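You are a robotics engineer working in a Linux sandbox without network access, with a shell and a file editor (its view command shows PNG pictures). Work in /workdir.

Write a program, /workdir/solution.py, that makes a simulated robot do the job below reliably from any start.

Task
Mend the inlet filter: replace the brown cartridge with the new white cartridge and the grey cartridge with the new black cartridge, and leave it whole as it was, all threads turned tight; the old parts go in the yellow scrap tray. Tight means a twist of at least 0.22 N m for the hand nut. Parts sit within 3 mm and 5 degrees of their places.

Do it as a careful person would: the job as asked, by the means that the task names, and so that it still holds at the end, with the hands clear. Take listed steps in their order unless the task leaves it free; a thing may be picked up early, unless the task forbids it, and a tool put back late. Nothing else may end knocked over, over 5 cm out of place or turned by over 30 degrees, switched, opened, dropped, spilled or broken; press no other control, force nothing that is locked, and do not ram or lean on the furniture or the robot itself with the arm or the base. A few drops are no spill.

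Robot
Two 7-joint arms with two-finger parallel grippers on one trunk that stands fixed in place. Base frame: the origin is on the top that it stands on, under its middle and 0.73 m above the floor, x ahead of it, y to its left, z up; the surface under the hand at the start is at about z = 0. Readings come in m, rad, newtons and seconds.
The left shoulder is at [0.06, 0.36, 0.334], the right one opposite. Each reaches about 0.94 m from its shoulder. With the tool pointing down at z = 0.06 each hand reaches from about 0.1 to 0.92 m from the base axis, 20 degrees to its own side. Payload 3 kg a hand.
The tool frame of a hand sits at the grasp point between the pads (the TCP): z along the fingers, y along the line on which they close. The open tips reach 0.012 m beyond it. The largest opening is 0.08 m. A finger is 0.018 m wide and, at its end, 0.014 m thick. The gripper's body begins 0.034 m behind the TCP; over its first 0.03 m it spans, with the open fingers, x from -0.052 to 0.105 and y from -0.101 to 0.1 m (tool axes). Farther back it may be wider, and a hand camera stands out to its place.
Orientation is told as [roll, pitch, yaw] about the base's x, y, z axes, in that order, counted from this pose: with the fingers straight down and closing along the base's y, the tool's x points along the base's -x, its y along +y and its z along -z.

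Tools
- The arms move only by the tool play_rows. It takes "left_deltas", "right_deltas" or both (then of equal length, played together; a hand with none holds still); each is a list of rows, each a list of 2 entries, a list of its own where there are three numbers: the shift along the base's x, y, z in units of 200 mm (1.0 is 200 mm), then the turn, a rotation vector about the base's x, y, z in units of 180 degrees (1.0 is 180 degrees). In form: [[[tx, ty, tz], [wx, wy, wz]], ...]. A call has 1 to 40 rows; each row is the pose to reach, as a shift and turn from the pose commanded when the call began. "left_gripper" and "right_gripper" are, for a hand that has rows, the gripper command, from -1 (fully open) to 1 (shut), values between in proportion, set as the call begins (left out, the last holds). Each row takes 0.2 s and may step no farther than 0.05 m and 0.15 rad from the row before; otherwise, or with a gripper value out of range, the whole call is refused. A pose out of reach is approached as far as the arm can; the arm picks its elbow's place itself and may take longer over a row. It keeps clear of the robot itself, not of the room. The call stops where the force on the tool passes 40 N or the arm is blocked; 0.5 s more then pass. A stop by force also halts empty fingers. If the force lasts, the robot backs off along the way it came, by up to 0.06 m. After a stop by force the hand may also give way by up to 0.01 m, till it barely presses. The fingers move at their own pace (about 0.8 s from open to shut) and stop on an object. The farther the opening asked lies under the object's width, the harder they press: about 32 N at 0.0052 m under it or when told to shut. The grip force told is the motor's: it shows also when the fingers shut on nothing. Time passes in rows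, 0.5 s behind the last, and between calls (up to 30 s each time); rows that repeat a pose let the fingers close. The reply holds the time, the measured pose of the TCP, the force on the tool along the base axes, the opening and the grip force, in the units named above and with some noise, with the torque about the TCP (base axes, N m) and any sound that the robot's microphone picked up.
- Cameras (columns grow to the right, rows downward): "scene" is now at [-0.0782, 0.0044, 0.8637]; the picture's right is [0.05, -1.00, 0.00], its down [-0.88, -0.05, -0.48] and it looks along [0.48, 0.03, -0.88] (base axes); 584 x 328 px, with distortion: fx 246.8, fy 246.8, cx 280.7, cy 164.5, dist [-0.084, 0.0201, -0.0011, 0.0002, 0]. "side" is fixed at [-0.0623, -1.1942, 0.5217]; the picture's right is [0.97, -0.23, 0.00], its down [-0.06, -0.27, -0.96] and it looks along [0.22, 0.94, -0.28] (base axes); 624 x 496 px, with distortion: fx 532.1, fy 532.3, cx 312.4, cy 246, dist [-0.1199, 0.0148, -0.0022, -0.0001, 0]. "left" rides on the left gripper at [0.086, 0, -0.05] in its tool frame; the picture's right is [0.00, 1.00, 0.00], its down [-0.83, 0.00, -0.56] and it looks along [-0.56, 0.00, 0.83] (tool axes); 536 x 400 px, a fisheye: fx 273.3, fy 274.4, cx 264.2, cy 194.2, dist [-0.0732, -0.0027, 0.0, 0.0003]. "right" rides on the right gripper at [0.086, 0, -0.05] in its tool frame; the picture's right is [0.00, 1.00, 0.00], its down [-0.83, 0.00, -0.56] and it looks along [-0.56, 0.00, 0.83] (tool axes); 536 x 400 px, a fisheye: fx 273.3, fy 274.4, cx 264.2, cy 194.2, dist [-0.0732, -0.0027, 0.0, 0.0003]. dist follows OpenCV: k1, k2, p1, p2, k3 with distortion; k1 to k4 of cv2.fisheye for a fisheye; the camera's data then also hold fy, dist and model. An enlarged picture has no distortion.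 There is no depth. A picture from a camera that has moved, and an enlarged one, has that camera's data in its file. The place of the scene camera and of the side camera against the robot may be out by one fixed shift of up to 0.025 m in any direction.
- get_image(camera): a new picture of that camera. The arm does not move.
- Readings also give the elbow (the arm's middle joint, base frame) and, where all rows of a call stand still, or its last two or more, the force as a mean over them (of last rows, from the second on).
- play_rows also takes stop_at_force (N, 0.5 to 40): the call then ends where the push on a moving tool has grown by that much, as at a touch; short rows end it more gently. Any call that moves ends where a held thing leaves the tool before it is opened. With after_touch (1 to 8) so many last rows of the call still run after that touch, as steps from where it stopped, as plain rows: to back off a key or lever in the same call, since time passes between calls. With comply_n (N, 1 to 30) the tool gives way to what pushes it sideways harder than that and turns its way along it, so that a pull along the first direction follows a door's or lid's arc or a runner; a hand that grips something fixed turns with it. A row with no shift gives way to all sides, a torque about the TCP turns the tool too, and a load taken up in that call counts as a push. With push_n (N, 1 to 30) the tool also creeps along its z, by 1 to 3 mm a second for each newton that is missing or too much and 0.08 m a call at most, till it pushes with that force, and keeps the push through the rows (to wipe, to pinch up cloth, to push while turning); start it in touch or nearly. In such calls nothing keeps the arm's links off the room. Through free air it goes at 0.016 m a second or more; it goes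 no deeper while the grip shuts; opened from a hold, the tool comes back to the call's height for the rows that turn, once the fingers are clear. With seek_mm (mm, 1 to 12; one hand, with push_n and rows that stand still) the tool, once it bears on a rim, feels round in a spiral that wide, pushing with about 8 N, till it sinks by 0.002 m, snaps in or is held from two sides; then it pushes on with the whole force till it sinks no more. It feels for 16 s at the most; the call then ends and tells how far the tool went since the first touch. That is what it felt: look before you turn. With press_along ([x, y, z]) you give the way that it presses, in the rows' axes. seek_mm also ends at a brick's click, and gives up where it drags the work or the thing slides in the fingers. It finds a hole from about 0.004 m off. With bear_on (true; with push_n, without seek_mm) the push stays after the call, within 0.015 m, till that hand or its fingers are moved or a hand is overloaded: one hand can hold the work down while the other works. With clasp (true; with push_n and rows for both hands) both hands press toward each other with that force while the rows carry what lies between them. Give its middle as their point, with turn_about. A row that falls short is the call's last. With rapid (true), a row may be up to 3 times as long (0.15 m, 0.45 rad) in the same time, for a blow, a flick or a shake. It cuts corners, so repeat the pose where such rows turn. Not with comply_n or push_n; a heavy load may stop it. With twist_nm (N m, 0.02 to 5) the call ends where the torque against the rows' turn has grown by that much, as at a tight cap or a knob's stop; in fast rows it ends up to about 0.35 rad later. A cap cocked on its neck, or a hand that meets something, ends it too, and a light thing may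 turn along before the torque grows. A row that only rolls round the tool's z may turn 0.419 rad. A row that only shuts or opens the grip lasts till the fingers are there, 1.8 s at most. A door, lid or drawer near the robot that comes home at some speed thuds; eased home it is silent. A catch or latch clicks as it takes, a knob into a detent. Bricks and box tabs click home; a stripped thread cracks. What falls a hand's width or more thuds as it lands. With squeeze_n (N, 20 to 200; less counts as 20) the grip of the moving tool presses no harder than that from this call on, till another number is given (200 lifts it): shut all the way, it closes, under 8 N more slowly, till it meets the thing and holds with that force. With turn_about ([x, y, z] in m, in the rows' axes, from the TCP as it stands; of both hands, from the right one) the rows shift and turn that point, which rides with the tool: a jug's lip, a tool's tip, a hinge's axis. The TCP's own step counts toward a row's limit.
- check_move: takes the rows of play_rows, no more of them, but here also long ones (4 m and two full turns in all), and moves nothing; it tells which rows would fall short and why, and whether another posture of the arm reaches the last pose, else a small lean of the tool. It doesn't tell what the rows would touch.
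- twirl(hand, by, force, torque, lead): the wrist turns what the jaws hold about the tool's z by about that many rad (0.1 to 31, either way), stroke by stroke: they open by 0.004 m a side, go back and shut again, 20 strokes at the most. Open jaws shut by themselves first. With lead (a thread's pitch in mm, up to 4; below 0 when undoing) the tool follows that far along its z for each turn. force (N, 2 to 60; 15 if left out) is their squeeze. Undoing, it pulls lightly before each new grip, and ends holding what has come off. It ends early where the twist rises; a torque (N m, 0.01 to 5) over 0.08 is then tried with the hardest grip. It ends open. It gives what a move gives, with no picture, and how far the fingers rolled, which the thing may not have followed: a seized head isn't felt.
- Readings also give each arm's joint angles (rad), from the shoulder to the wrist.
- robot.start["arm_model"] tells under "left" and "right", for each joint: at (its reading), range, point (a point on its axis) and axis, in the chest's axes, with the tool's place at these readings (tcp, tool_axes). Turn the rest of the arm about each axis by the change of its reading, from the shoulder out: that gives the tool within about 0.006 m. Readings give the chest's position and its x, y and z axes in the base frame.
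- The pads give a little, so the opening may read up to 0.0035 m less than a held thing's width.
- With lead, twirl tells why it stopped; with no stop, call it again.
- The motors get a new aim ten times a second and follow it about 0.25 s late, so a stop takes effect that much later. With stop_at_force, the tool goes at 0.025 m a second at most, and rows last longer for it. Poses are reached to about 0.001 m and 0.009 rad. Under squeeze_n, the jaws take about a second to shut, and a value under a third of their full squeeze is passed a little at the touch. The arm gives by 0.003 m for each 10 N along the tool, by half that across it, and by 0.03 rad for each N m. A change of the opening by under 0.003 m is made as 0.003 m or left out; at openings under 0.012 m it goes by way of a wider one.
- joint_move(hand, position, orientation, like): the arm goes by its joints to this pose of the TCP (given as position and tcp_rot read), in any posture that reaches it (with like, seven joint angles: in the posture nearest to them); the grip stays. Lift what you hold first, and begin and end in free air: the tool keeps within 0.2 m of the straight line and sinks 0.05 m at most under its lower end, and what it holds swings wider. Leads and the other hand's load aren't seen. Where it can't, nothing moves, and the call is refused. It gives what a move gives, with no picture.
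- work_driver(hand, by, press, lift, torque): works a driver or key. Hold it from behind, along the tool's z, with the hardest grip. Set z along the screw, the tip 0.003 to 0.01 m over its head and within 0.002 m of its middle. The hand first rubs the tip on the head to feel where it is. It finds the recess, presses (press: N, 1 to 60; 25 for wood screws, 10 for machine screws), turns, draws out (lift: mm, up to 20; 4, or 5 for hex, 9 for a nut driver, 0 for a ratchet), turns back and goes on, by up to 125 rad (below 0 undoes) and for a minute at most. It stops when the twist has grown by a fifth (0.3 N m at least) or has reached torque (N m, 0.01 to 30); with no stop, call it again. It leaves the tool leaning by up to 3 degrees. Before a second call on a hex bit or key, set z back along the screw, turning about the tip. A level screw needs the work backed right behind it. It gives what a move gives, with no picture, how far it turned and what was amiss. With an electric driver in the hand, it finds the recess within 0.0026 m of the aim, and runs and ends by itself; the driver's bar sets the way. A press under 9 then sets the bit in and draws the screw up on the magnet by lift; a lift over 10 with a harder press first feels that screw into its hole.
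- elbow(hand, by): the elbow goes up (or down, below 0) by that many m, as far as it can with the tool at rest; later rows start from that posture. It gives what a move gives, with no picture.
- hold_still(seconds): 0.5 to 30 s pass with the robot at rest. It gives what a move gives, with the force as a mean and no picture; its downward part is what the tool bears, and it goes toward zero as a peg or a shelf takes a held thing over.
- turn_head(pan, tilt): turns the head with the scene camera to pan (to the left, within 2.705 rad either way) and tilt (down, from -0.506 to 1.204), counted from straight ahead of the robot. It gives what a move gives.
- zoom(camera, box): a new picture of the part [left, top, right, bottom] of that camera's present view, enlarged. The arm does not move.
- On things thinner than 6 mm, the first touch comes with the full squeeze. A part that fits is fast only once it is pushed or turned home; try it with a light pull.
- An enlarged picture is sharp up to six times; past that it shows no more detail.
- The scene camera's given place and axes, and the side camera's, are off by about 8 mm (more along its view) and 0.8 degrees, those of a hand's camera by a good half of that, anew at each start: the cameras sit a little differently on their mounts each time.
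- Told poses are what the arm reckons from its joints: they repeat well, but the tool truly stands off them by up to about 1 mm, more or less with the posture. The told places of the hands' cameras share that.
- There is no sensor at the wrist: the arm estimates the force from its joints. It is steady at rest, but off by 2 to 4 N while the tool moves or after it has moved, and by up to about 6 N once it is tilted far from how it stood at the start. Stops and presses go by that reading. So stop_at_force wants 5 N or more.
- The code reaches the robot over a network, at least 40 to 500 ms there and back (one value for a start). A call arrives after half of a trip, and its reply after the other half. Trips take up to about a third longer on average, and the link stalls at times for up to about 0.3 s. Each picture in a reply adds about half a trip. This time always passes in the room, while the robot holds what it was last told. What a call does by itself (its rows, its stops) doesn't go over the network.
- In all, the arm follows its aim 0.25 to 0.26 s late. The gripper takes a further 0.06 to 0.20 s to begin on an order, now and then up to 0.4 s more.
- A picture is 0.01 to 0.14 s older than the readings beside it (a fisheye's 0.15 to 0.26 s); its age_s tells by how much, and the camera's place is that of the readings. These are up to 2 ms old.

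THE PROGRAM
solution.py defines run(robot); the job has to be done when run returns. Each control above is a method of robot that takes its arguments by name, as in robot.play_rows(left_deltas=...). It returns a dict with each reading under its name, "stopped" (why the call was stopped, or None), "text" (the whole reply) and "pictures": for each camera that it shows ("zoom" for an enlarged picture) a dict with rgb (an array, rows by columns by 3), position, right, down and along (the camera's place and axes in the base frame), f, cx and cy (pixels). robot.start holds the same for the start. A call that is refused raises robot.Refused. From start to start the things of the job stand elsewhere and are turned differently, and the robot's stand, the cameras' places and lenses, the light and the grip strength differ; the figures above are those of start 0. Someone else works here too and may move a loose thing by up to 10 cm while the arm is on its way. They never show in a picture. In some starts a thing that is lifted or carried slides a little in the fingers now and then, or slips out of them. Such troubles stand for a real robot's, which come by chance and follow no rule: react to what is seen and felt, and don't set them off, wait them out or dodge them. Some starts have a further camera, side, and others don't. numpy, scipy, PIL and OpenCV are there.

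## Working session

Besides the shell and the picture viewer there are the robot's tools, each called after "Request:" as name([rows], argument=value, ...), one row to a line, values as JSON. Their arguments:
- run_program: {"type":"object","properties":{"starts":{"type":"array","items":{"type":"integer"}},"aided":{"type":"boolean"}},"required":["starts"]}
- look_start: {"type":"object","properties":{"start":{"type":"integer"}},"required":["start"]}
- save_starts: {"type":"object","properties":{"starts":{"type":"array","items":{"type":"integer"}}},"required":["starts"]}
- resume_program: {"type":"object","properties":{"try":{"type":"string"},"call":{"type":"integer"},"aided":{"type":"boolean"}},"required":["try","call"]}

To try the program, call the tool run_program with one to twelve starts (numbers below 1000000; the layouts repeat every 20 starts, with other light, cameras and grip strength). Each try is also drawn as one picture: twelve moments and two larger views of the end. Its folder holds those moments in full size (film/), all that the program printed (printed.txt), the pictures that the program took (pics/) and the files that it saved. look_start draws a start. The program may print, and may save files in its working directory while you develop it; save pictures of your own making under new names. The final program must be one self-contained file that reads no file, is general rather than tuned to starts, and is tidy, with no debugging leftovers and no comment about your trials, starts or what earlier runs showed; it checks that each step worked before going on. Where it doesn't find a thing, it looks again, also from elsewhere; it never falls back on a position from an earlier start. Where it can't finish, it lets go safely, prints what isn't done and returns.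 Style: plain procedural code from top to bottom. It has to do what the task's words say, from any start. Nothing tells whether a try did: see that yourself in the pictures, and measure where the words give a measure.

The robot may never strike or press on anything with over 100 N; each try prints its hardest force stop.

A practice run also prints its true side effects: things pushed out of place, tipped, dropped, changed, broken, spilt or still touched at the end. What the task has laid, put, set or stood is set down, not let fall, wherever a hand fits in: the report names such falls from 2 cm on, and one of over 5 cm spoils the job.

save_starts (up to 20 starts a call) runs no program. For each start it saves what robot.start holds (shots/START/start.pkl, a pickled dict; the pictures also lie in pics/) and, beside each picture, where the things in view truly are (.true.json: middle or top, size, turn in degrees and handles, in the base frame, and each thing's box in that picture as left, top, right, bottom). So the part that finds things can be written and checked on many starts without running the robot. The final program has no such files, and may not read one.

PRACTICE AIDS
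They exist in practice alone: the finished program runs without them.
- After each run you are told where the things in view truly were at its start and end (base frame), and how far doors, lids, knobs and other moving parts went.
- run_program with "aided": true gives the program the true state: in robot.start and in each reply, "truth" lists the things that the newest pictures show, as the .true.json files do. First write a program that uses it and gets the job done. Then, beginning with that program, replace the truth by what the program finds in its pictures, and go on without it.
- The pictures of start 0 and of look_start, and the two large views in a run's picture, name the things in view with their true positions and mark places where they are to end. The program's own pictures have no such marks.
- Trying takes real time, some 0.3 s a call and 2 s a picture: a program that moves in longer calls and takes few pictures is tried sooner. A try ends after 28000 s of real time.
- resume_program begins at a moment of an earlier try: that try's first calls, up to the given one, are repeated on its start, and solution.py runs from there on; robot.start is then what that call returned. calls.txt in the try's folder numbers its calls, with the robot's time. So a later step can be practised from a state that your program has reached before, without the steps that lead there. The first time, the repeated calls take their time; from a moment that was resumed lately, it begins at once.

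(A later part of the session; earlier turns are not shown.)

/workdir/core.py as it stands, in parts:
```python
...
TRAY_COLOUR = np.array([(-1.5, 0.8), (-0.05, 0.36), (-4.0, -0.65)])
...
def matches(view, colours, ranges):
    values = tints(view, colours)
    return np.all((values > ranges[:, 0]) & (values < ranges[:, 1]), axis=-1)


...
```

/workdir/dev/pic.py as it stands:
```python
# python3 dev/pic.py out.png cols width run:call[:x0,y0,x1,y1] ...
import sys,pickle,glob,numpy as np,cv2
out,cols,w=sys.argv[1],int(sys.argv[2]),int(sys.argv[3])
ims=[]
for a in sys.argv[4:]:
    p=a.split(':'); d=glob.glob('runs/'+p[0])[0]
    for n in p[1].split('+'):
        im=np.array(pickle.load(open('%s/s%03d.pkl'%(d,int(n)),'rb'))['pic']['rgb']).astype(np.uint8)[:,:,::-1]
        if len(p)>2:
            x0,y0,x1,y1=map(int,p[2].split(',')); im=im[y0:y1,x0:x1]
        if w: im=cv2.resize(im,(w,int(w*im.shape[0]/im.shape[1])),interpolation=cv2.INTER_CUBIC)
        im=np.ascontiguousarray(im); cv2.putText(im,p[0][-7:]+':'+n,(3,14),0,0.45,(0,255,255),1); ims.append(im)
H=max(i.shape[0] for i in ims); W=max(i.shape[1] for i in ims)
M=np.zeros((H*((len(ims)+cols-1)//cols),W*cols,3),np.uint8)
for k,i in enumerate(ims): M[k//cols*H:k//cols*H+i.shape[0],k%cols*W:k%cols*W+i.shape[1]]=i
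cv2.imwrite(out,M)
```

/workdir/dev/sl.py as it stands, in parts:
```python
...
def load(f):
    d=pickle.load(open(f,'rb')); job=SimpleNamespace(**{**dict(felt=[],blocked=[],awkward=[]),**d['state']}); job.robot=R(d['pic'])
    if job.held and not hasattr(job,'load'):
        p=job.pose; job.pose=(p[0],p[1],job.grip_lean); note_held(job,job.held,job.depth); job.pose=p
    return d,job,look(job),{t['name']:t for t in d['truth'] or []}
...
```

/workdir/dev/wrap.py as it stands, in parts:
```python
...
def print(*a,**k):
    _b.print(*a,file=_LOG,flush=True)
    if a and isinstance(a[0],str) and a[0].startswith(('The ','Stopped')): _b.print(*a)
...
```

```bash
cd /workdir && sed -n 800,1130p core.py
```

```text
    job.fallen.pop(name, None)


def spot_loose(job, view, name, near=None, half=0.12, upright=True, lying=False, ruled_out=()):
    """Look for a loose part near a place, or all over the bench, and note it if it is seen."""
    if near is None:
        near, half = job.board.centre, 0.48
    part, floor, view = PARTS[name], floor_at(job, near), without_known_things(job, view, name)

    def allowed(points):
        return open_ground(job, name, points, ruled_out)

    place, score, axis, height = near, 0.0, UP, part.height
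    if upright:
        place, score = spot_upright(view, name, at_height(near, floor + height), min(half, 0.3), half, allowed)
        print("   spot", name, half, np.round(place, 3), round(float(score), 2))
    if lying and score < 0.7:
        centre, angle, match = spot_lying(view, name, at_height(near, floor + part.radius), min(half, 0.3), half, allowed)
        print("   spot lying", name, half, np.round(centre, 3), angle, round(float(match), 2))
        if match > max(0.38 if upright else 0.52, score + 0.1):
            place, score, axis, height = centre, match, direction(angle), part.radius
            axis = axis if axis @ job.fallen.get(name, axis) >= 0 else -axis
    if score > 0.3:
        share = (floor_at(job, place) + height - view["at"][2]) / (place[2] - view["at"][2])
        note_loose(job, name, view["at"] + (place - view["at"]) * share, axis)
    return score > 0.3


def follow_tray(job, view):
    """Note where the tray is now; what lies in it has moved along. Tells whether it was seen."""
    inside = [name for name, top in job.loose.items() if in_tray(job, top)]
    tray = find_tray(view, job.tray.centre, 0.22, len(inside))
    print("   tray", tray)
    if tray is not None:
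        turn = (tray.angle - job.tray.angle + 90) % 180 - 90
        if np.linalg.norm(tray.centre - job.tray.centre) > 0.006 or abs(turn) > 6:
            for name in inside:
                job.loose[name] = tray.centre + Rotation.from_euler("z", turn, degrees=True).apply(job.loose[name] - job.tray.centre)
            job.tray = tray
    return tray is not None


def shows_in_tray(job, view, name):
    """Whether the part's noted place is in the tray and hides the tray's yellow there."""
    top = job.loose.get(name)
    if top is None or not in_tray(job, top):
        return False
    return matches(view, sample(view, circle(top, 0.5 * PARTS[name].radius)[None]), TRAY_COLOUR).mean() < 0.35


def take_stock(job):
    """Look over the board and bring the notes of the tray and the loose parts up to date."""
    view = survey(job)
    follow_tray(job, view)
    job.felt = []
    for name, top in list(job.loose.items()):
        if name not in job.fallen and not shows_in_tray(job, view, name) and not spot_loose(job, view, name, top, 0.012):
            spot_loose(job, view, name, top)
    return view


def note_board(job, view):
    board = find_board(view)
    if board is not None:
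        job.leaflet, job.board = find_leaflet(view, board), board
    return board is not None


def find_filter(job):
    """Find the board and, by its red nut, the filter."""
    for number in range(len(SURVEY_POINTS)):
        view = survey(job, number)
        middle = grid(np.array([0.3, 0.0, BOARD_TOP]), 0.1, 0.25, 0.01)
        job.grey = view["grey"] = np.median(sample(view, middle).reshape(-1, 3), axis=0)
        nut = red_patch(view, at_height(job.board.centre, PARTS[NUT].seat - 0.006), 0.1) if note_board(job, view) else None
        if nut is not None:
            job.rod = at_height(nut, ROD_TOP)
            return
    raise Stuck("the filter was not found")


def find_supplies(job):
    """Find the tray and the new cartridges."""
    for number in range(len(SURVEY_POINTS)):
        view = survey(job, number)
        if number == 0:
            note_board(job, view)
        job.tray = job.tray or find_tray(view, job.board.centre, 0.45)
        for name in (WHITE, BLACK):
            if name not in job.loose:
                spot_loose(job, view, name)
        if job.tray and len(job.loose) == 2:
            return
    raise Stuck("the tray and the new cartridges were not all found")


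def calibrate(job):
    """Find how the camera sits on the hand from views of the lid's rim, and with it the rod's place."""
    rim_z, views = PARTS[LID].seat - 0.001, []

    def misses(guess):
        out = [guess[:3] / 0.006, guess[3:6] / 0.006, [(guess[8] - PARTS[LID].radius + 0.0001) / 0.0002]]
        for picture, rays in views:
            view = mounted(picture, guess[:6])
            ways = rays @ view["axes"].T
            points = view["at"] + ways * (rim_z - view["at"][2]) / ways[:, 2:]
            out.append((np.linalg.norm(points[:, :2] - guess[6:8], axis=1) - guess[8]) / 0.0003 / np.sqrt(len(rays) / 2))
        return np.concatenate(out)

    for count, (heading, lean, z) in enumerate([(170, 50, 0.3), (190, 50, 0.21), (140, 50, 0.21), (100, 35, 0.27), (60, 50, 0.21),
                                                (90, 50, 0.21), (120, 50, 0.25), (160, 35, 0.24), (100, 50, 0.3)]):
        travel(job, camera_over(job.rod, z, heading, lean))
        view = look(job)
        nut = red_patch(view, at_height(job.rod, PARTS[NUT].seat - 0.002), 0.06)
        if nut is None:
            continue
        guess = view["at"] + (nut - view["at"]) * (rim_z - view["at"][2]) / (nut[2] - view["at"][2])
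        _, _, share, points = fit_rim(view, guess, PARTS[LID].radius, 0.003, 0.002)
        if share > 0.6:
            views.append((view, (points - view["at"]) @ view["axes"]))
            fit = least_squares(misses, np.r_[job.mount, job.rod[:2], PARTS[LID].radius], x_scale=1e-3).x
            job.mount, job.rod = fit[:6], at_height(fit[6:8], ROD_TOP)
        if len(views) >= 6:
            print("   calibrated", np.round(fit * 1000, 2))
            return
    raise Stuck("the filter's lid could not be measured")


def look_closely(job, name):
    """Look straight down on a loose part and bring its note up to date. Tells whether it was seen."""
    for _ in range(3):
        near = job.loose[name]
        pose = viewpoint(job, near)
        if pose is None:
            break
        travel(job, pose)
        view = look(job)
        top = measure_top(view, name, at_height(near, floor_at(job, near) + PARTS[name].height))
        if top is not None:
            note_loose(job, name, top, UP)
            if name == NUT and shows_its_hole(view, top):
                job.fallen[name] = -UP
            return True
        if spot_loose(job, view, name, near, 0.02, upright=False, lying=True):
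            return True
        if not spot_loose(job, view, name, near, lying=True):
            break
    return False


def locate(job, name):
    """Find a loose part: where it was noted, else anywhere on the bench, from one place after another."""
    ruled_out = []
    for number in range(2 * len(SURVEY_POINTS)):
        if name in job.loose:
            noted = job.loose[name]
            if look_closely(job, name):
                return job.loose[name]
            ruled_out += [noted] * (number > 0)
            forget_loose(job, name)
        spot_loose(job, survey(job, number // 2), name, lying=True, ruled_out=ruled_out)
    raise Stuck("the %s was not found" % name)


def viewpoint(job, top):
    """A pose with the camera straight above a point, as low as there is room; None if there is none."""
    posts = obstacles(job)
    for z in np.arange(top[2] + 0.045, 0.33, 0.03):
        poses = [camera_over(top, z, heading, lean) for lean in (LEAN, 25)
                 for heading in sorted(range(0, 280, 20), key=lambda h: abs(h - (job.pose[1] + bearing(top)) / 2))]
        ranked = [(0.0, pose) for pose in poses if within_reach(pose) and clearance(job, column_points(pose, 0.08), posts) > 0.015]
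        pose = first_reachable(job, ranked[::2], 0.0)
        if pose is not None:
            return pose
    return None


def height_on_rod(job, view, name):
    part = PARTS[name]
    if name == NUT:
        return None if red_patch(view, at_height(job.rod, part.seat), 0.035) is None else part.seat
    tip, radius, share, _ = fit_rim(view, job.rod - 0.001 * UP, 0.005, 0.003, 0.0004)
    if share > 0.6:
        job.rod = at_height(tip, ROD_TOP)
    # The sleeve and the lid can catch on the step that centres them; the other parts on the rod's shoulder.
    wide = name in (SLEEVE, LID)
    for z in [part.seat] + [part.seat + 0.006] * wide + [ROD_SHOULDER + part.height] * (name != SLEEVE):
        top, rim, fits, _ = fit_rim(view, at_height(job.rod, z), part.radius, 0.002, 0.0008)
        print("   rod", name, z, np.round(tip * 1000, 1), round(radius * 1000, 2), round(share, 2), "top", np.round((top - tip)[:2] * 1000, 1), round(rim * 1000, 2), round(fits, 2), round(colour_share(view, name, top), 2))
        if fits > 0.45 and abs(rim - part.radius) < (0.0007 if wide else 0.002) and (name == SLEEVE or colour_share(view, name, top) > 0.6):
            return z
    return None


def look_at_rod(job, name):
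    """Look down the rod and note where it is. Gives the height of this part if it is the top one there, else None."""
    for z, turn in ((0.18, 0), (0.19, 25), (0.2, 0)):
        travel(job, camera_over(job.rod, z + 0.02 * (name == NUT), job.rod_heading + turn))
        height = height_on_rod(job, look(job), name)
        if height is not None:
            return height
    return None


def in_hand(job):
    """Where the held part's axis is from the grasp point, with the tool leaning as at the grip."""
    radius, drop = clearest_circle(job.held)
    point = measured(job)[0]
    centre, found, share, _ = fit_rim(look(job), point + (job.depth - drop) * UP, radius, 0.004, 0.0015)
    offset = (centre - point) * [1, 1, 0] @ Rotation.from_euler("z", job.pose[1], degrees=True).as_matrix()
    print("   in hand", job.held, np.round(offset[:2] * 1000, 2), round((found - radius) * 1000, 2), round(share, 2), job.now["left_grip_width"], job.now["left_grip_force"])
    return offset


# ---------------------------------------------------------------- the steps

def stow_right_arm(job):
    start = measured(job, "right")
    for goal in (at_height(start[0], 0.45), np.array([0.45, -0.58, 0.45])):
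        count = int(np.linalg.norm(goal - start[0]) / 0.035) + 1
        targets = [(start[0] + (goal - start[0]) * k / count, start[1]) for k in range(1, count + 1)]
        job.now = job.robot.play_rows(right_deltas=rows_from(start, targets))
        start = measured(job, "right")
    if start[0][1] > -0.5:
        raise Stuck("the right arm could not be moved aside")


def lean_for(name):
    return 0 if name == NUT else LEAN


def grip_point(name, top):
    return top - PARTS[name].depth * UP


def wide_for(name):
    return 2 * PARTS[name].radius + 0.016


def choose_rod_heading(job, name):
    """Choose from which side the hand works at the rod; the last choice stays while there is room for it."""
    posts = obstacles(job, without=job.stack + [name])
    posts = posts[np.hypot(*(posts[:, :2] - job.rod[:2]).T) > 0.001]
    ranked = ranked_poses(job, at_height(job.rod, PARTS[WHITE].seat), [LEAN], 0.07, posts, 0.03)
    headings = [pose[1] for _, pose in sorted(ranked, key=lambda entry: -entry[0] + 1e-4 * abs(entry[1][1] - 100))]
    if not headings:
        raise Stuck("there is no room for the hand at the filter")
    if job.rod_heading not in headings:
        job.rod_heading = headings[0]
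        print("   heading", job.rod_heading)


def tray_poses(job, name, depth, grip_lean, side, posts):
    """Ranked poses that lay a part in one half of the tray; a leaning hand leans less there, to clear the rim."""
    part, ranked = PARTS[name], []
    top = job.tray.centre + side * 0.034 * direction(job.tray.angle)
    if any(np.linalg.norm((other - top)[:2]) < 2 * part.radius + 0.004 for other in job.loose.values()):
        return []
    for tilt in (8, 14, 20) if grip_lean > 40 else (0,):
        z = TRAY_FLOOR + (part.height - depth) * np.cos(np.radians(tilt)) + part.radius * np.sin(np.radians(tilt)) + 0.001
        ranked += [(merit - 2e-4 * tilt, pose)
                   for merit, pose in ranked_poses(job, at_height(top, z), [grip_lean - tilt], 2 * part.radius + 0.007, posts)]
    return sorted(ranked, key=lambda entry: -entry[0])


def work_to_come(job, name):
    """For each grip still to come, the poses that would do: their merits and the hand's low points."""
    choices = [[(0.02, (at_height(job.rod, PARTS[WHITE].seat), job.rod_heading, LEAN))]]
    for other, top in job.loose.items():
        if other not in (name, GREY, BROWN):
            posts = obstacles(job, without=[name, other] + (job.stack if other in (WHITE, BLACK) else []))
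            choices.append(ranked_poses(job, grip_point(other, top), [lean_for(other)], wide_for(other), posts)
                           or ranked_poses(job, grip_point(other, top), [0], wide_for(other), posts))
    if BROWN in job.stack:
        choices += [tray_poses(job, BROWN, 0.002, LEAN, side, obstacles(job, without=[name] + job.stack)) for side in (1, -1)]
    return [(np.array([merit for merit, _ in ranked[:12]]), np.array([hand_points(pose, 0.07)[::2] for _, pose in ranked[:12]]))
            for ranked in choices if ranked]


def turning_poses(job, name, centre, axis, posts):
    """Ranked poses to grip a fallen part so that a change of lean gives it a quarter turn towards upright."""
    part = PARTS[name]
    along = part.height / 2 - min(0.006, part.height - 0.0155)
    if not on_its_side(axis):
        return ranked_poses(job, centre + along * UP, list(QUARTER_TURN), wide_for(name), posts)
    ranked = [entry for lean in QUARTER_TURN
              for entry in ranked_poses(job, centre + along * axis + 0.002 * UP, [lean], wide_for(name), posts,
                                        headings=heading_of(axis) + 180 * (lean > 0) + np.array([-360, 0, 360]))]
    return sorted(ranked, key=lambda entry: -entry[0])


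def free_spots(job, lean, next_lean):
    """Ranked poses to set the held part down out of the way of the work to come, each with the pose to take it again."""
    name, part, board = job.held, PARTS[job.held], job.board
    posts, work = obstacles(job, without=[name]), work_to_come(job, name)
    offset, axis = held_place(job, (np.zeros(3), 0, lean))
    z, upright = BOARD_TOP + half_height(name, axis) - offset[2], not on_its_side(axis)
    radius = part.radius if upright else np.hypot(part.radius, part.height / 2 + abs(offset[0]))
    spots = []
    for ahead in np.linspace(-1, 1, 9) * (board.size[0] / 2 - radius - 0.016):
        for aside in np.linspace(-1, 1, 25) * (board.size[1] / 2 - radius - 0.02):
            spot = board.centre + ahead * direction(board.angle) + aside * direction(board.angle + 90)
            room = gap_to_posts(spot, posts) - radius
            if room > 0.012 and not in_tray(job, spot) and all(np.linalg.norm((spot - other)[:2]) > 0.04 for other in job.awkward):
                post = np.array([(*spot[:2], radius, BOARD_TOP + part.height)])
                loss = sum(merits.max() - np.minimum(merits, gaps_to_posts(points, post).min(1)).max() for merits, points in work)
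                spots.append((0.3 * min(room, 0.03) - loss - 0.01 * np.linalg.norm((spot - job.rod)[:2]), spot))
    found = []
    for worth, spot in sorted(spots, key=lambda entry: -entry[0]):
        if len(found) >= 6 and worth + 0.015 < found[0][0]:
            break
        ranked = [(merit - 3e-5 * abs(pose[1] - job.pose[1]), pose)
                  for merit, pose in ranked_poses(job, at_height(spot, z), [lean], job.opening + 0.018, posts)]
        for merit, pose in sorted(ranked, key=lambda entry: -entry[0])[:1 if upright else None]:
            if upright:
                later = ranked_poses(job, grip_point(name, spot + part.height * UP), [next_lean], wide_for(name), posts)
            else:
                later = turning_poses(job, name, *held_place(job, pose), posts)
            if later:
                found = sorted(found + [(worth + min(merit, later[0][0]), pose, later[0][1])], key=lambda entry: -entry[0])
                break
    return found


def set_down(job, lean, next_lean):
    """Set the held part on a free place of the board, where a hand at the next lean can take it again."""
    name = job.held
    spots = free_spots(job, lean, next_lean)
    pose = first_reachable(job, spots, 0.04) or first_reachable(job, [entry[:2] for entry in spots], 0.04)
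    if pose is None:
        raise Slipped("there is no free place for it on the board")
```

```bash
cd /workdir && sed -n 1130,1460p core.py; cat dev/wrap.py mk.sh dev/ed.py
```

```text
        raise Slipped("there is no free place for it on the board")
    print("   park", name, np.round(pose[0], 3), pose[1:])
    travel(job, shifted(pose, 0.025 * UP))
    if feel_to(job, pose[0][2] + 0.0005) > 0.011:
        job.felt.append((*pose[0][:2], 0.04, 0.035))
        raise Slipped("something is in the way on the board")
    note_loose(job, name, *held_place(job, pose))
    release(job)
    move(job, shifted(pose, 0.045 * UP))


def close_on(job, name, pose, centre, axis):
    """Go down round a loose part, grip it and lift it."""
    if feel_to(job, pose[0][2], 10) > 0.004:
        job.blocked.append(pose)
        raise Slipped("the hand met something on its way down")
    grip(job, name, centre, axis)
    forget_loose(job, name)
    move(job, shifted(pose, 0.03 * UP))


def makeshift_grips(job, name):
    """Ways to take a loose part only to move it, as ranked poses with their opening, the surest first."""
    part, axis, posts = PARTS[name], job.fallen.get(name, UP), obstacles(job, without=[name])
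    top, all_round = job.loose[name], range(-20, 300, 10)
    if not on_its_side(axis):
        points = [top - (max(part.depth, 0.0) - higher) * UP for higher in (0.0, 0.004, 0.008, 0.011)]
        ways = [(wide_for(name), all_round), (wide_for(name) - 0.007, all_round)]
    else:
        along = heading_of(axis) + np.arange(-360, 541, 180)
        points = [top - (part.radius - higher) * UP + shift * axis for higher in (0.002, 0.008)
                  for shift in ((0.0, 0.03, -0.03) if name == SLEEVE else (0.0,))]
        ways = [(wide_for(name), along), (wide_for(name), np.r_[along - 15, along + 15])]
        if name != SLEEVE:
            ways += [(part.height + 0.016, along + 90), (wide_for(name), all_round)]
    for opening, headings in ways:
        for point in points:
            yield ranked_poses(job, point, [0, 15, 30, -15, -30, 45, 54], opening, posts, headings=headings), opening


def shift_part(job, name, next_lean):
    """Move a loose part to a free place of the board; a fallen one gets a quarter turn if there is room for that.

    Tells whether the hand could get at it.
    """
    axis, opening = job.fallen.get(name, UP), wide_for(name)
    centre, pose = job.loose[name] - half_height(name, axis) * UP, None
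    if name in job.fallen:
        pose = first_reachable(job, turning_poses(job, name, centre, axis, obstacles(job, without=[name])), 0.04)
    lean = pose and QUARTER_TURN[pose[2]]
    if pose is None:
        for ranked, opening in makeshift_grips(job, name):
            pose = first_reachable(job, ranked, 0.04)
            if pose is not None:
                lean = pose[2]
                break
        else:
            return False
    print("   shift", name, np.round(pose[0], 4), pose[1:], axis, lean)
    travel(job, shifted(pose, 0.045 * UP))
    set_opening(job, opening)
    close_on(job, name, pose, centre, axis)
    job.awkward.append(centre)
    set_down(job, lean, next_lean)
    return True


def make_room(job, name):
    """Move away the loose part that is most in the way of this one."""
    gaps = {other: np.linalg.norm((top - job.loose[name])[:2]) - top[2]
            for other, top in job.loose.items() if other != name and not in_tray(job, top)}
    for other in sorted(gaps, key=gaps.get):
        if gaps[other] < 0.12:
            locate(job, other)
            if shift_part(job, other, lean_for(other)):
                return
    raise Slipped("there is no room for the hand at it")


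def pick_up(job, name, leans):
    """Take a loose part with the hand at one of these leans.

    A part that cannot be got at so, or that does not stand flat on the open board, is first moved to a free place.
    """
    for _ in range(8):
        set_opening(job, 0.08)
        top, pose = locate(job, name), None
        if name not in job.fallen and within(job.board, job.board.size - 0.006, top) and np.linalg.norm((top - job.rod)[:2]) > 0.08:
            ranked = ranked_poses(job, grip_point(name, top), leans, wide_for(name), obstacles(job, without=[name]))
            pose = first_reachable(job, ranked, 0.04)
        if pose is None:
            if not shift_part(job, name, leans[0]):
                make_room(job, name)
            take_stock(job)
            continue
        print("   pick", name, np.round(pose[0], 4), pose[1:])
        travel(job, shifted(pose, 0.04 * UP))
        set_opening(job, wide_for(name))
        view = look(job)
        again = rim_near(view, name, top) if pose[2] == LEAN and name != NUT else None
        if again is not None:
            pose, top = shifted(pose, again - top), again
            move(job, shifted(pose, 0.03 * UP))
        elif not shows_at(view, name, top):
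            continue
        close_on(job, name, pose, top - PARTS[name].height / 2 * UP, UP)
        return
    raise Slipped("it could not be taken")


def take_off(job, name):
    """Lift the top part off the rod."""
    part = PARTS[name]
    set_opening(job, wide_for(name))
    z = look_at_rod(job, name)
    if z is None:
        raise Slipped("it does not show on the rod")
    pose = (grip_point(name, at_height(job.rod, z)), job.rod_heading, LEAN)
    move(job, raised_to(pose, max(0.18, pose[0][2] + 0.02)))
    if feel_to(job, pose[0][2], 10) > 0.002:
        raise Slipped("the hand met something on its way down")
    grip(job, name, at_height(job.rod, z - part.height / 2))
    job.stack.remove(name)
    if feel_to(job, ROD_TOP + part.height - job.depth + 0.016, 15) > 0.004:
        raise Slipped("it did not come off the rod")


def nudges():
    """Where to try, round the aim, with a part that catches on the rod."""
    return np.vstack([np.zeros((2, 3)), circle(np.zeros(3), 0.0007, 4), circle(np.zeros(3), 0.0013, 6), circle(np.zeros(3), 0.002, 8)])


def put_on(job, name):
    """Thread the held part on the rod and lower it to its seat, feeling round wherever it catches."""
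    part = PARTS[name]
    above = (at_height(job.rod, ROD_TOP + part.height - job.depth + 0.016), job.rod_heading, LEAN)
    offset = in_hand(job) if name == SLEEVE else None
    travel(job, above)
    offset = in_hand(job) if offset is None else offset
    aim = job.rod - Rotation.from_euler("z", job.rod_heading, degrees=True).apply(offset)
    z, near_seat = above[0][2] - 0.005, 0
    for nudge in nudges():
        move(job, (at_height(aim + nudge, z), job.rod_heading, LEAN))
        left = feel_to(job, part.seat - job.depth + 0.0005)
        print("   left", round(left * 1000, 1), job.now["left_force"])
        # A part that has slid in the fingers reaches its seat early.
        near_seat += left < 0.012
        if left < 0.002 or near_seat > 5:
            break
        z = job.pose[0][2] + 0.004
    if left >= 0.012:
        raise Slipped("it does not go on the rod")
    release(job)
    job.stack.append(name)
    move(job, raised_to(job.pose, 0.18))
    if look_at_rod(job, name) != part.seat:
        raise Slipped("it is not on its seat")


def scrap(job, name):
    """Lay the held part in the tray, beside what is there."""
    for _ in range(3):
        tray = job.tray
        ranked = [entry for side in (1, -1) for entry in tray_poses(job, name, job.depth, job.grip_lean, side, obstacles(job))]
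        pose = first_reachable(job, sorted(ranked, key=lambda entry: -entry[0]), 0.05)
        if pose is None:
            raise Slipped("there is no room for the hand at the tray")
        print("   scrap", name, np.round(pose[0], 3), pose[1:], job.tray)
        travel(job, shifted(pose, 0.05 * UP))
        if not follow_tray(job, look(job)):
            raise Slipped("the tray is not under it")
        if job.tray is tray:
            break
    else:
        raise Slipped("the tray keeps moving")
    if feel_to(job, pose[0][2], 10) > 0.011:
        raise Slipped("something is in the way at the tray")
    release(job, 0.008)
    job.loose[name] = at_height(pose[0], TRAY_FLOOR + PARTS[name].height)
    move(job, shifted(pose, 0.06 * UP))
    view = look(job)
    follow_tray(job, view)
    if not shows_in_tray(job, view, name):
        raise Slipped("it does not show in the tray")


def nut_pose(job, z):
    return (at_height(job.rod, z), 10 * round(bearing(job.rod) / 10), 0)


def twirl(job, **options):
    take_reading(job, job.robot.twirl(hand="left", **options))
    x, wrist = job.aim[1][:, 0], bearing(job.pose[0]) + np.degrees(job.now["left_joint angles"][6])
    job.pose = (job.pose[0], wrist + (heading_of(x) - wrist + 180) % 360 - 180, 0)
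    job.opening = job.now["left_grip_width"]
    print("   twirl", job.now["stopped"], job.now.get("fingers rolled"), np.round(job.pose[0] * 1000, 1), job.pose[1:], job.opening, job.now["left_force"], job.now["left_wrist_torque"])
    return job.now["stopped"] or ""


def undo_nut(job):
    part = PARTS[NUT]
    set_opening(job, wide_for(NUT))
    pose = nut_pose(job, part.seat - part.depth)
    travel(job, shifted(pose, 0.03 * UP))
    if feel_to(job, pose[0][2], 10) > 0.002:
        raise Slipped("the hand met something on its way down")
    for _ in range(5):
        if "come off" in twirl(job, by=-31, lead=-PITCH_MM, force=25, torque=1.0):
            break
    else:
        raise Stuck("the nut does not come off")
    note_held(job, NUT, job.pose[0] + (part.depth - part.height / 2) * UP)
    job.stack.remove(NUT)
    move(job, shifted(job.pose, 0.02 * UP))


def do_up_nut(job):
    """Set the nut on the rod, run it down and tighten it."""
    part = PARTS[NUT]
    pose = nut_pose(job, ROD_TOP + part.height - job.depth + 0.004)
    travel(job, shifted(pose, 0.012 * UP))
    for nudge in nudges():
        move(job, shifted(pose, nudge))
        left = feel_to(job, pose[0][2] - 0.014, 7)
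        print("   nut down", np.round(nudge * 1000, 1), round((measured(job)[0][2] + job.depth - part.height) * 1000, 1), job.now["left_force"])
        # It slips some 5 mm over the rod's end before the thread takes it.
        if left < 0.0063:
            break
    else:
        raise Slipped("it does not go on the rod")
    job.held, rolled = None, 0.0
    job.stack.append(NUT)
    for _ in range(4):
        stop = twirl(job, by=31, lead=PITCH_MM, force=25, torque=RUN_DOWN_TORQUE)
        rolled += job.now["fingers rolled"]
        if stop:
            break
    if "torque" not in stop or rolled < LEAST_RUN_DOWN:
        raise Slipped("it did not run down the thread")
    if not any("torque" in twirl(job, by=1.5, lead=PITCH_MM, force=25, torque=TIGHT_TORQUE) for _ in range(2)):
        raise Slipped("it did not get tight")
    move(job, shifted(job.pose, 0.04 * UP))


def clear_hand(job):
    """Lift the hand straight up, and set down what it holds."""
    if job.held and still_held(job):
        over_rod = np.linalg.norm((job.pose[0] - job.rod)[:2]) < 0.03
        z = ROD_TOP + PARTS[job.held].height - job.depth + 0.016 if over_rod else job.pose[0][2] + 0.04
        if z > job.pose[0][2] and feel_to(job, z, 25) > 0.004:
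            release(job)
        else:
            set_down(job, job.grip_lean, lean_for(job.held))
    job.held = None
    if job.now["left_grip_width"] < job.opening + 0.004:
        set_opening(job, min(0.08, job.opening + 0.016))
    unwind(job)


def recover(job, name):
    """After a mishap: empty the hand and see whether the part is on the rod. Gives its height there, or None."""
    clear_hand(job)
    set_opening(job, wide_for(name))
    z = look_at_rod(job, name)
    job.stack = [other for other in job.stack if other != name] + [name] * (z is not None)
    return z


def transfer(job, name, goal):
    """Bring one part to its goal (the board, the tray or the rod), trying again after a mishap."""
    for attempt in range(8):
        try:
            if attempt and recover(job, name) == PARTS[name].seat and goal == "rod" and name != NUT:
                return
            view = take_stock(job)
            if goal == "tray" and shows_in_tray(job, view, name):
                return
            choose_rod_heading(job, name)
            if name not in job.stack:
                pick_up(job, name, [0, 15, 30] if goal == "tray" else [lean_for(name)])
            elif name == NUT:
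                undo_nut(job)
            else:
                take_off(job, name)
            if goal == "board":
                set_down(job, job.grip_lean, lean_for(name))
            elif goal == "tray":
                scrap(job, name)
            elif name == NUT:
                do_up_nut(job)
            else:
                put_on(job, name)
            return
        except Slipped as mishap:
            print("The %s: %s. Trying again." % (name, mishap))
    raise Stuck("the %s could not be brought to the %s" % (name, goal))


def run(robot):
    job = SimpleNamespace(robot=robot, now=robot.start, mount=np.zeros(6), grey=None, board=None, leaflet=None, rod=None,
                          tray=None, loose={}, fallen={}, stack=[BROWN, GREY, STRAINER, ORANGE, SLEEVE, LID, NUT],
                          felt=[], blocked=[], awkward=[], held=None, load=None, opening=0.08, depth=0.0, grip_lean=0, rod_heading=None)
    job.aim = measured(job)
    job.pose = (job.aim[0], 180 + np.degrees(job.now["left_tcp_rot"][2]), 0)
    steps = ([(name, "board") for name in (NUT, LID, SLEEVE, ORANGE, STRAINER)] + [(GREY, "tray"), (BROWN, "tray")]
             + [(name, "rod") for name in (WHITE, BLACK, STRAINER, ORANGE, SLEEVE, LID, NUT)]
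             + [(GREY, "tray"), (BROWN, "tray")])
    try:
        stow_right_arm(job)
        find_filter(job)
        calibrate(job)
        find_supplies(job)
        choose_rod_heading(job, NUT)
        print("   bench", job.board, job.leaflet, job.rod, job.tray)
        while steps:
            print("STEP", *steps[0], job.now["time"])
            transfer(job, *steps[0])
            steps.pop(0)
        print("The filter is mended.")
    except (Stuck, Slipped, robot.Refused) as trouble:
        print("Stopped: %s. Not done: %s." % (trouble, "; ".join("%s to the %s" % step for step in steps[:1])))
        try:
            clear_hand(job)
        except (Stuck, Slipped, robot.Refused):
            print("The hand could not be cleared.")


# ---- development wrapper: logs calls and the truth
import pickle as _pk, sys as _sys, time as _tm, builtins as _b, traceback as _tb
_LOG=open('log.txt','w')
def print(*a,**k):
    _b.print(*a,file=_LOG,flush=True)
    if a and isinstance(a[0],str) and a[0].startswith(('The ','Stopped')): _b.print(*a)
class _Spy:
    def __init__(s,r): s.r=r; s.start=r.start; s.Refused=r.Refused; s.n=0; s.T={}; s.job=None
    def __getattr__(s,name):
        def f(**k):
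            fr=_sys._getframe(1); names=[]; g=fr
            while g and len(names)<5: names.append(g.f_code.co_name); g=g.f_back
            s.job=job=fr.f_locals.get('job',s.job)
            out=getattr(s.r,name)(**k); s.n+=1
            if out.get('stopped') and name!='twirl': print('      #%d stop in %s: %s'%(s.n,'<'.join(names),out['stopped'][:110]),out.get('time'),out.get('left_position'),out.get('left_force'),out.get('left_grip_width'))
            if name=='check_move' and 'short' in out['text']: print('      #%d'%s.n,out['text'][:200])
            snd=[l for l in out['text'].split('\n') if 'sound' in l or 'hear' in l]
            if snd: print('      #%d'%s.n,snd)
            if name in('get_image','zoom'):
                st={a:b for a,b in vars(job).items() if a not in('robot',)}; st['now']={a:b for a,b in st['now'].items() if a not in('pictures','truth')}
                _pk.dump(dict(state=st,by=names,truth=out.get('truth'),pic=list(out['pictures'].values())[0]),open('s%03d.pkl'%s.n,'wb'))
                print('      #%d picture by %s'%(s.n,names[1]))
                for t in out.get('truth') or []:
                    if t['name'] in PARTS or t['name'] in('yellow scrap tray','filter head','filter leaflet'):
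                        c=np.array(t['centre']); o=s.T.get(t['name']); v=np.r_[c*1000,t.get('tilt',0)]
                        if t['name']==job.held:
                            p=np.array(job.now['left_position'])
                            print('        true held',np.round(((c-p)*1000)@Rotation.from_euler('z',job.pose[1],degrees=True).as_matrix(),1),'tilt',t.get('tilt'))
                        elif o is not None and np.abs(o-v).max()>1.5: print('        true',t['name'],v.round(),'was',o.round())
                        s.T[t['name']]=v
            return out
        return f
_run=run
def run(robot):
    t=_tm.process_time()
    try: _run(_Spy(robot))
    except Exception:
        print(_tb.format_exc()); _b.print('CRASH',_tb.format_exc()[-200:])
    print('cpu',_tm.process_time()-t)
cd /workdir; cat core.py dev/wrap.py > solution.py; python3 -m py_compile solution.py
import re
s=open('/workdir/core.py').read()
def rep(a,b):
    global s
    assert s.count(a)==1,(s.count(a),a)
    s=s.replace(a,b)
def func(name,new):
    global s
    m=re.search(r'^def %s\([^\n]*\n(?:(?:[ \t][^\n]*)?\n)*'%name,s,re.M)
    assert m,name
    s=s[:m.start()]+(new.strip('\n')+'\n\n\n' if new.strip() else '')+s[m.end():]
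def before(name,new):
    global s
    i=s.index('\ndef %s('%name)+1
    s=s[:i]+new.strip('\n')+'\n\n\n'+s[i:]
def save(): open('/workdir/core.py','w').write(s.rstrip('\n')+'\n')
```

```bash
cd /workdir && grep -n -E "tray|scrap|STEP|Trying" runs/033_start39/log.txt | cut -c1-230 | head -70; for s in 28 34 35 36 37 38 40 41 42; do echo $s $(grep -c "   scrap" runs/033_start$s/log.txt); done
```

```text
17:STEP hand nut board 46.1
19:   tray namespace(centre=array([ 0.39371612, -0.19593332,  0.016     ]), angle=np.float64(91.80398290517876))
27:STEP filter lid board 266.4
29:   tray namespace(centre=array([ 0.38952175, -0.19594547,  0.016     ]), angle=np.float64(89.57248017307946))
38:STEP clear sleeve board 306.2
40:   tray namespace(centre=array([ 0.3906186 , -0.19596419,  0.016     ]), angle=np.float64(-90.37061472645398))
50:STEP orange cartridge board 349.1
52:   tray namespace(centre=array([ 0.38966143, -0.19600505,  0.016     ]), angle=np.float64(89.61574296548051))
63:STEP strainer disc board 393.8
65:   tray namespace(centre=array([ 0.39058431, -0.1958188 ,  0.016     ]), angle=np.float64(89.65893170837508))
77:STEP grey cartridge tray 440.8
79:   tray namespace(centre=array([ 0.38934743, -0.19600242,  0.016     ]), angle=np.float64(89.29541610463829))
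90:   scrap grey cartridge [ 0.391 -0.162  0.041] (220, np.float64(36.0)) namespace(centre=array([ 0.39282677, -0.19557247,  0.016     ]), angle=np.float64(92.28033620062537))
92:      #118 picture by scrap
93:   tray None
94:The grey cartridge: the tray is not under it. Trying again.
108:   tray namespace(centre=array([ 0.39079521, -0.19613126,  0.016     ]), angle=np.float64(89.44752457105626))
121:   scrap grey cartridge [ 0.391 -0.162  0.036] (130, np.float64(15.0)) namespace(centre=array([ 0.39282677, -0.19557247,  0.016     ]), angle=np.float64(92.28033620062537))
123:      #156 picture by scrap
124:   tray namespace(centre=array([ 0.39199311, -0.19410461,  0.016     ]), angle=np.float64(89.64431496937203))
125:      #160 picture by scrap
126:   tray namespace(centre=array([ 0.39236919, -0.1941976 ,  0.016     ]), angle=np.float64(89.80976633050777))
127:STEP brown cartridge tray 587.0
129:   tray namespace(centre=array([ 0.39093956, -0.19537147,  0.016     ]), angle=np.float64(90.33682482034143))
140:   scrap brown cartridge [ 0.394 -0.23   0.043] (230, np.float64(36.0)) namespace(centre=array([ 0.39282677, -0.19557247,  0.016     ]), angle=np.float64(92.28033620062537))
142:      #174 picture by scrap
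143:   tray namespace(centre=array([ 0.39028538, -0.19412256,  0.016     ]), angle=np.float64(85.94062935602875))
144:   scrap brown cartridge [ 0.388 -0.228  0.043] (230, np.float64(36.0)) namespace(centre=array([ 0.39028538, -0.19412256,  0.016     ]), angle=np.float64(85.94062935602875))
146:      #177 picture by scrap
147:   tray namespace(centre=array([ 0.4013398, -0.1941794,  0.016    ]), angle=np.float64(90.14506146564344))
148:   scrap brown cartridge [ 0.401 -0.228  0.043] (230, np.float64(36.0)) namespace(centre=array([ 0.4013398, -0.1941794,  0.016    ]), angle=np.float64(90.14506146564344))
150:      #180 picture by scrap
151:   tray namespace(centre=array([ 0.39328557, -0.19407822,  0.016     ]), angle=np.float64(89.63812386600658))
152:The brown cartridge: the tray keeps moving. Trying again.
166:   tray namespace(centre=array([ 0.39050274, -0.19487356,  0.016     ]), angle=np.float64(89.76637401073667))
179:   scrap brown cartridge [ 0.393 -0.228  0.038] (90, np.float64(15.0)) namespace(centre=array([ 0.39328557, -0.19407822,  0.016     ]), angle=np.float64(89.63812386600658))
181:      #218 picture by scrap
182:   tray namespace(centre=array([ 0.39248288, -0.1957266 ,  0.016     ]), angle=np.float64(-89.9472825869741))
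183:      #222 picture by scrap
184:   tray namespace(centre=array([ 0.39055773, -0.19553007,  0.016     ]), angle=np.float64(89.484865285353))
185:STEP white cartridge rod 740.8
187:   tray namespace(centre=array([ 0.38953799, -0.19602864,  0.016     ]), angle=np.float64(-90.60849734152428))
205:STEP black cartridge rod 796.9
207:   tray namespace(centre=array([ 0.39031889, -0.19475366,  0.016     ]), angle=np.float64(89.61227170847161))
224:STEP strainer disc rod 851.1
226:   tray namespace(centre=array([ 0.39197473, -0.19521679,  0.016     ]), angle=np.float64(89.90358102059112))
242:STEP orange cartridge rod 903.2
244:   tray namespace(centre=array([ 0.38971287, -0.19572882,  0.016     ]), angle=np.float64(89.61586207934208))
259:STEP clear sleeve rod 951.1
261:   tray namespace(centre=array([ 0.39068439, -0.19625748,  0.016     ]), angle=np.float64(89.65166960241909))
275:STEP filter lid rod 997.6
277:   tray namespace(centre=array([ 0.39164005, -0.19580177,  0.016     ]), angle=np.float64(90.47443027211335))
291:STEP hand nut rod 1045.7
293:   tray namespace(centre=array([ 0.39041373, -0.19583585,  0.016     ]), angle=np.float64(89.83508879085822))
307:STEP grey cartridge tray 1269.2
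309:   tray namespace(centre=array([ 0.38948568, -0.19615365,  0.016     ]), angle=np.float64(89.26377019537932))
310:STEP brown cartridge tray 1284.3
312:   tray namespace(centre=array([ 0.38947362, -0.19603951,  0.016     ]), angle=np.float64(89.27895483253316))
28 2
34 2
35 2
36 2
37 2
38 2
40 2
41 2
42 2
```

```bash
cd /workdir && python3 dev/pic.py v/a.png 2 0 033_start39:118+174+177+180; cat dev/sl.py
```

```text
import sys; sys.path.insert(0,'.')
import pickle,glob,numpy as np,cv2
from core import *
import core
class R:
    def __init__(s,p): s.p=p
    def get_image(s,**k): return {'pictures':{'left':s.p}}
def load(f):
    d=pickle.load(open(f,'rb')); job=SimpleNamespace(**{**dict(felt=[],blocked=[],awkward=[]),**d['state']}); job.robot=R(d['pic'])
    if job.held and not hasattr(job,'load'):
        p=job.pose; job.pose=(p[0],p[1],job.grip_lean); note_held(job,job.held,job.depth); job.pose=p
    return d,job,look(job),{t['name']:t for t in d['truth'] or []}
def sleeve_shots():
    out=[]
    for f in sorted(glob.glob('runs/0[12]*/s*.pkl')):
        d=pickle.load(open(f,'rb'))
        T={t['name']:t for t in d['truth'] or []}
        if SLEEVE in T and abs(T[SLEEVE]['centre'][2]-0.057)<0.002 and d['state']['held']!=SLEEVE and 'stack' in d['state'] and 'leaflet' in d['state']:
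            c=np.array(T[SLEEVE]['centre']); p=np.array(d['pic']['position']); out.append((f,d['by'][1],np.linalg.norm((c-p)[:2])))
    return out
if __name__=='__main__':
    S=sleeve_shots(); pickle.dump(S,open('dev/sleeve.pkl','wb')); print(len(S))
    ims=[]; seen=set()
    for f,by,dist in S:
        run=f.split('/')[1]; kind='top' if dist<0.02 else 'obl' if by in('survey','look_at_rod') else None
        if kind is None or (run,kind) in seen or run[:3]<'019': continue
        d,job,v,T=load(f); c=np.array(T[SLEEVE]['centre']); px=to_pixels(v,c).astype(int)
        if not(60<px[0]<476 and 60<px[1]<300): continue
        seen.add((run,kind))
        t=tints(v,cv2.GaussianBlur(v['rgb'].astype(np.float32),(0,0),1.2)); sl=np.s_[px[1]-60:px[1]+60,px[0]-60:px[0]+60]
        b=np.clip(128+(t[...,2]-t[...,1])[sl]*700,0,255).astype(np.uint8)
        a=np.clip(v['rgb'][sl][...,::-1],0,255).astype(np.uint8)
        ims.append(np.vstack([a,np.dstack([b]*3)]))
    while len(ims)%9: ims.append(ims[0]*0)
    cv2.imwrite('v/a.png',cv2.resize(np.vstack([np.hstack(ims[k:k+9]) for k in range(0,len(ims),9)]),None,fx=1.3,fy=1.3))
```

View /workdir/v/a.png

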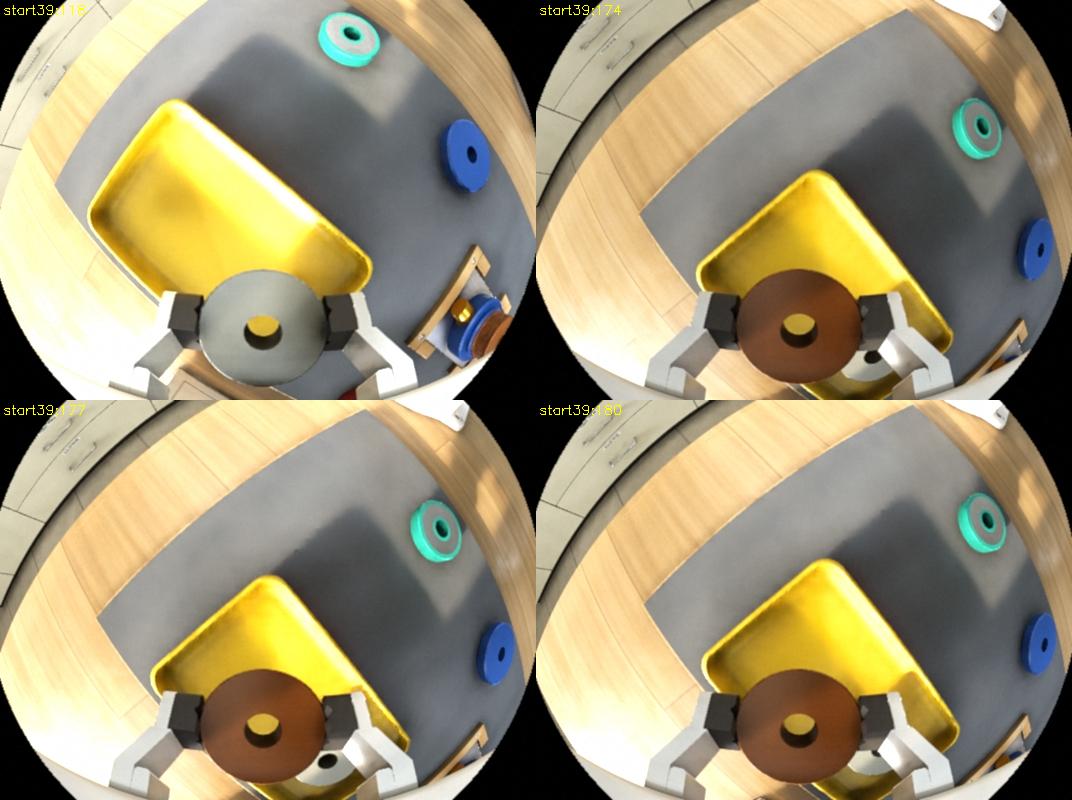

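```bash
cd /workdir && cat > dev/tr.py <<'E'
from dev.sl import *
ims=[]
for n in (118,174,177,180):
    d,job,v,T=load('runs/033_start39/s%03d.pkl'%n)
    free=v['free']>0
    b=cv2.GaussianBlur(v["rgb"].astype(np.float32), (0, 0), 0.8)
    y=matches(v,b,TRAY_COLOUR)&free
    im=v['rgb'][...,::-1].copy(); im[y]=(0,200,0); im[~free]//=3
    im[(b[...,0]>248)&~y&free]=(0,0,255)
    print(v['grey'])
    ims.append(im)
cv2.imwrite('v/a.png',np.vstack([np.hstack(ims[:2]),np.hstack(ims[2:])]))
E
PYTHONPATH=. python3 dev/tr.py
```

```text
Traceback (most recent call last):
  File "/workdir/dev/tr.py", line 1, in <module>
    from dev.sl import *
  File "/workdir/dev/sl.py", line 2, in <module>
    import pickle,glob,numpy as np,cv2
ModuleNotFoundError: No module named 'cv2'
```

View /workdir/v/a.png

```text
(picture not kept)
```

```bash
cd /workdir && sed -i '1s/.*/import sys; sys.path.insert(0,"dev"); from sl import */' dev/tr.py && python3 dev/tr.py
```

```text
[114.328125 120.16797  119.12402 ]
[88.822266 94.92969  94.33301 ]
[ 98.1875  103.59375 104.00391]
[ 99.69922 105.10547  98.44141]
```

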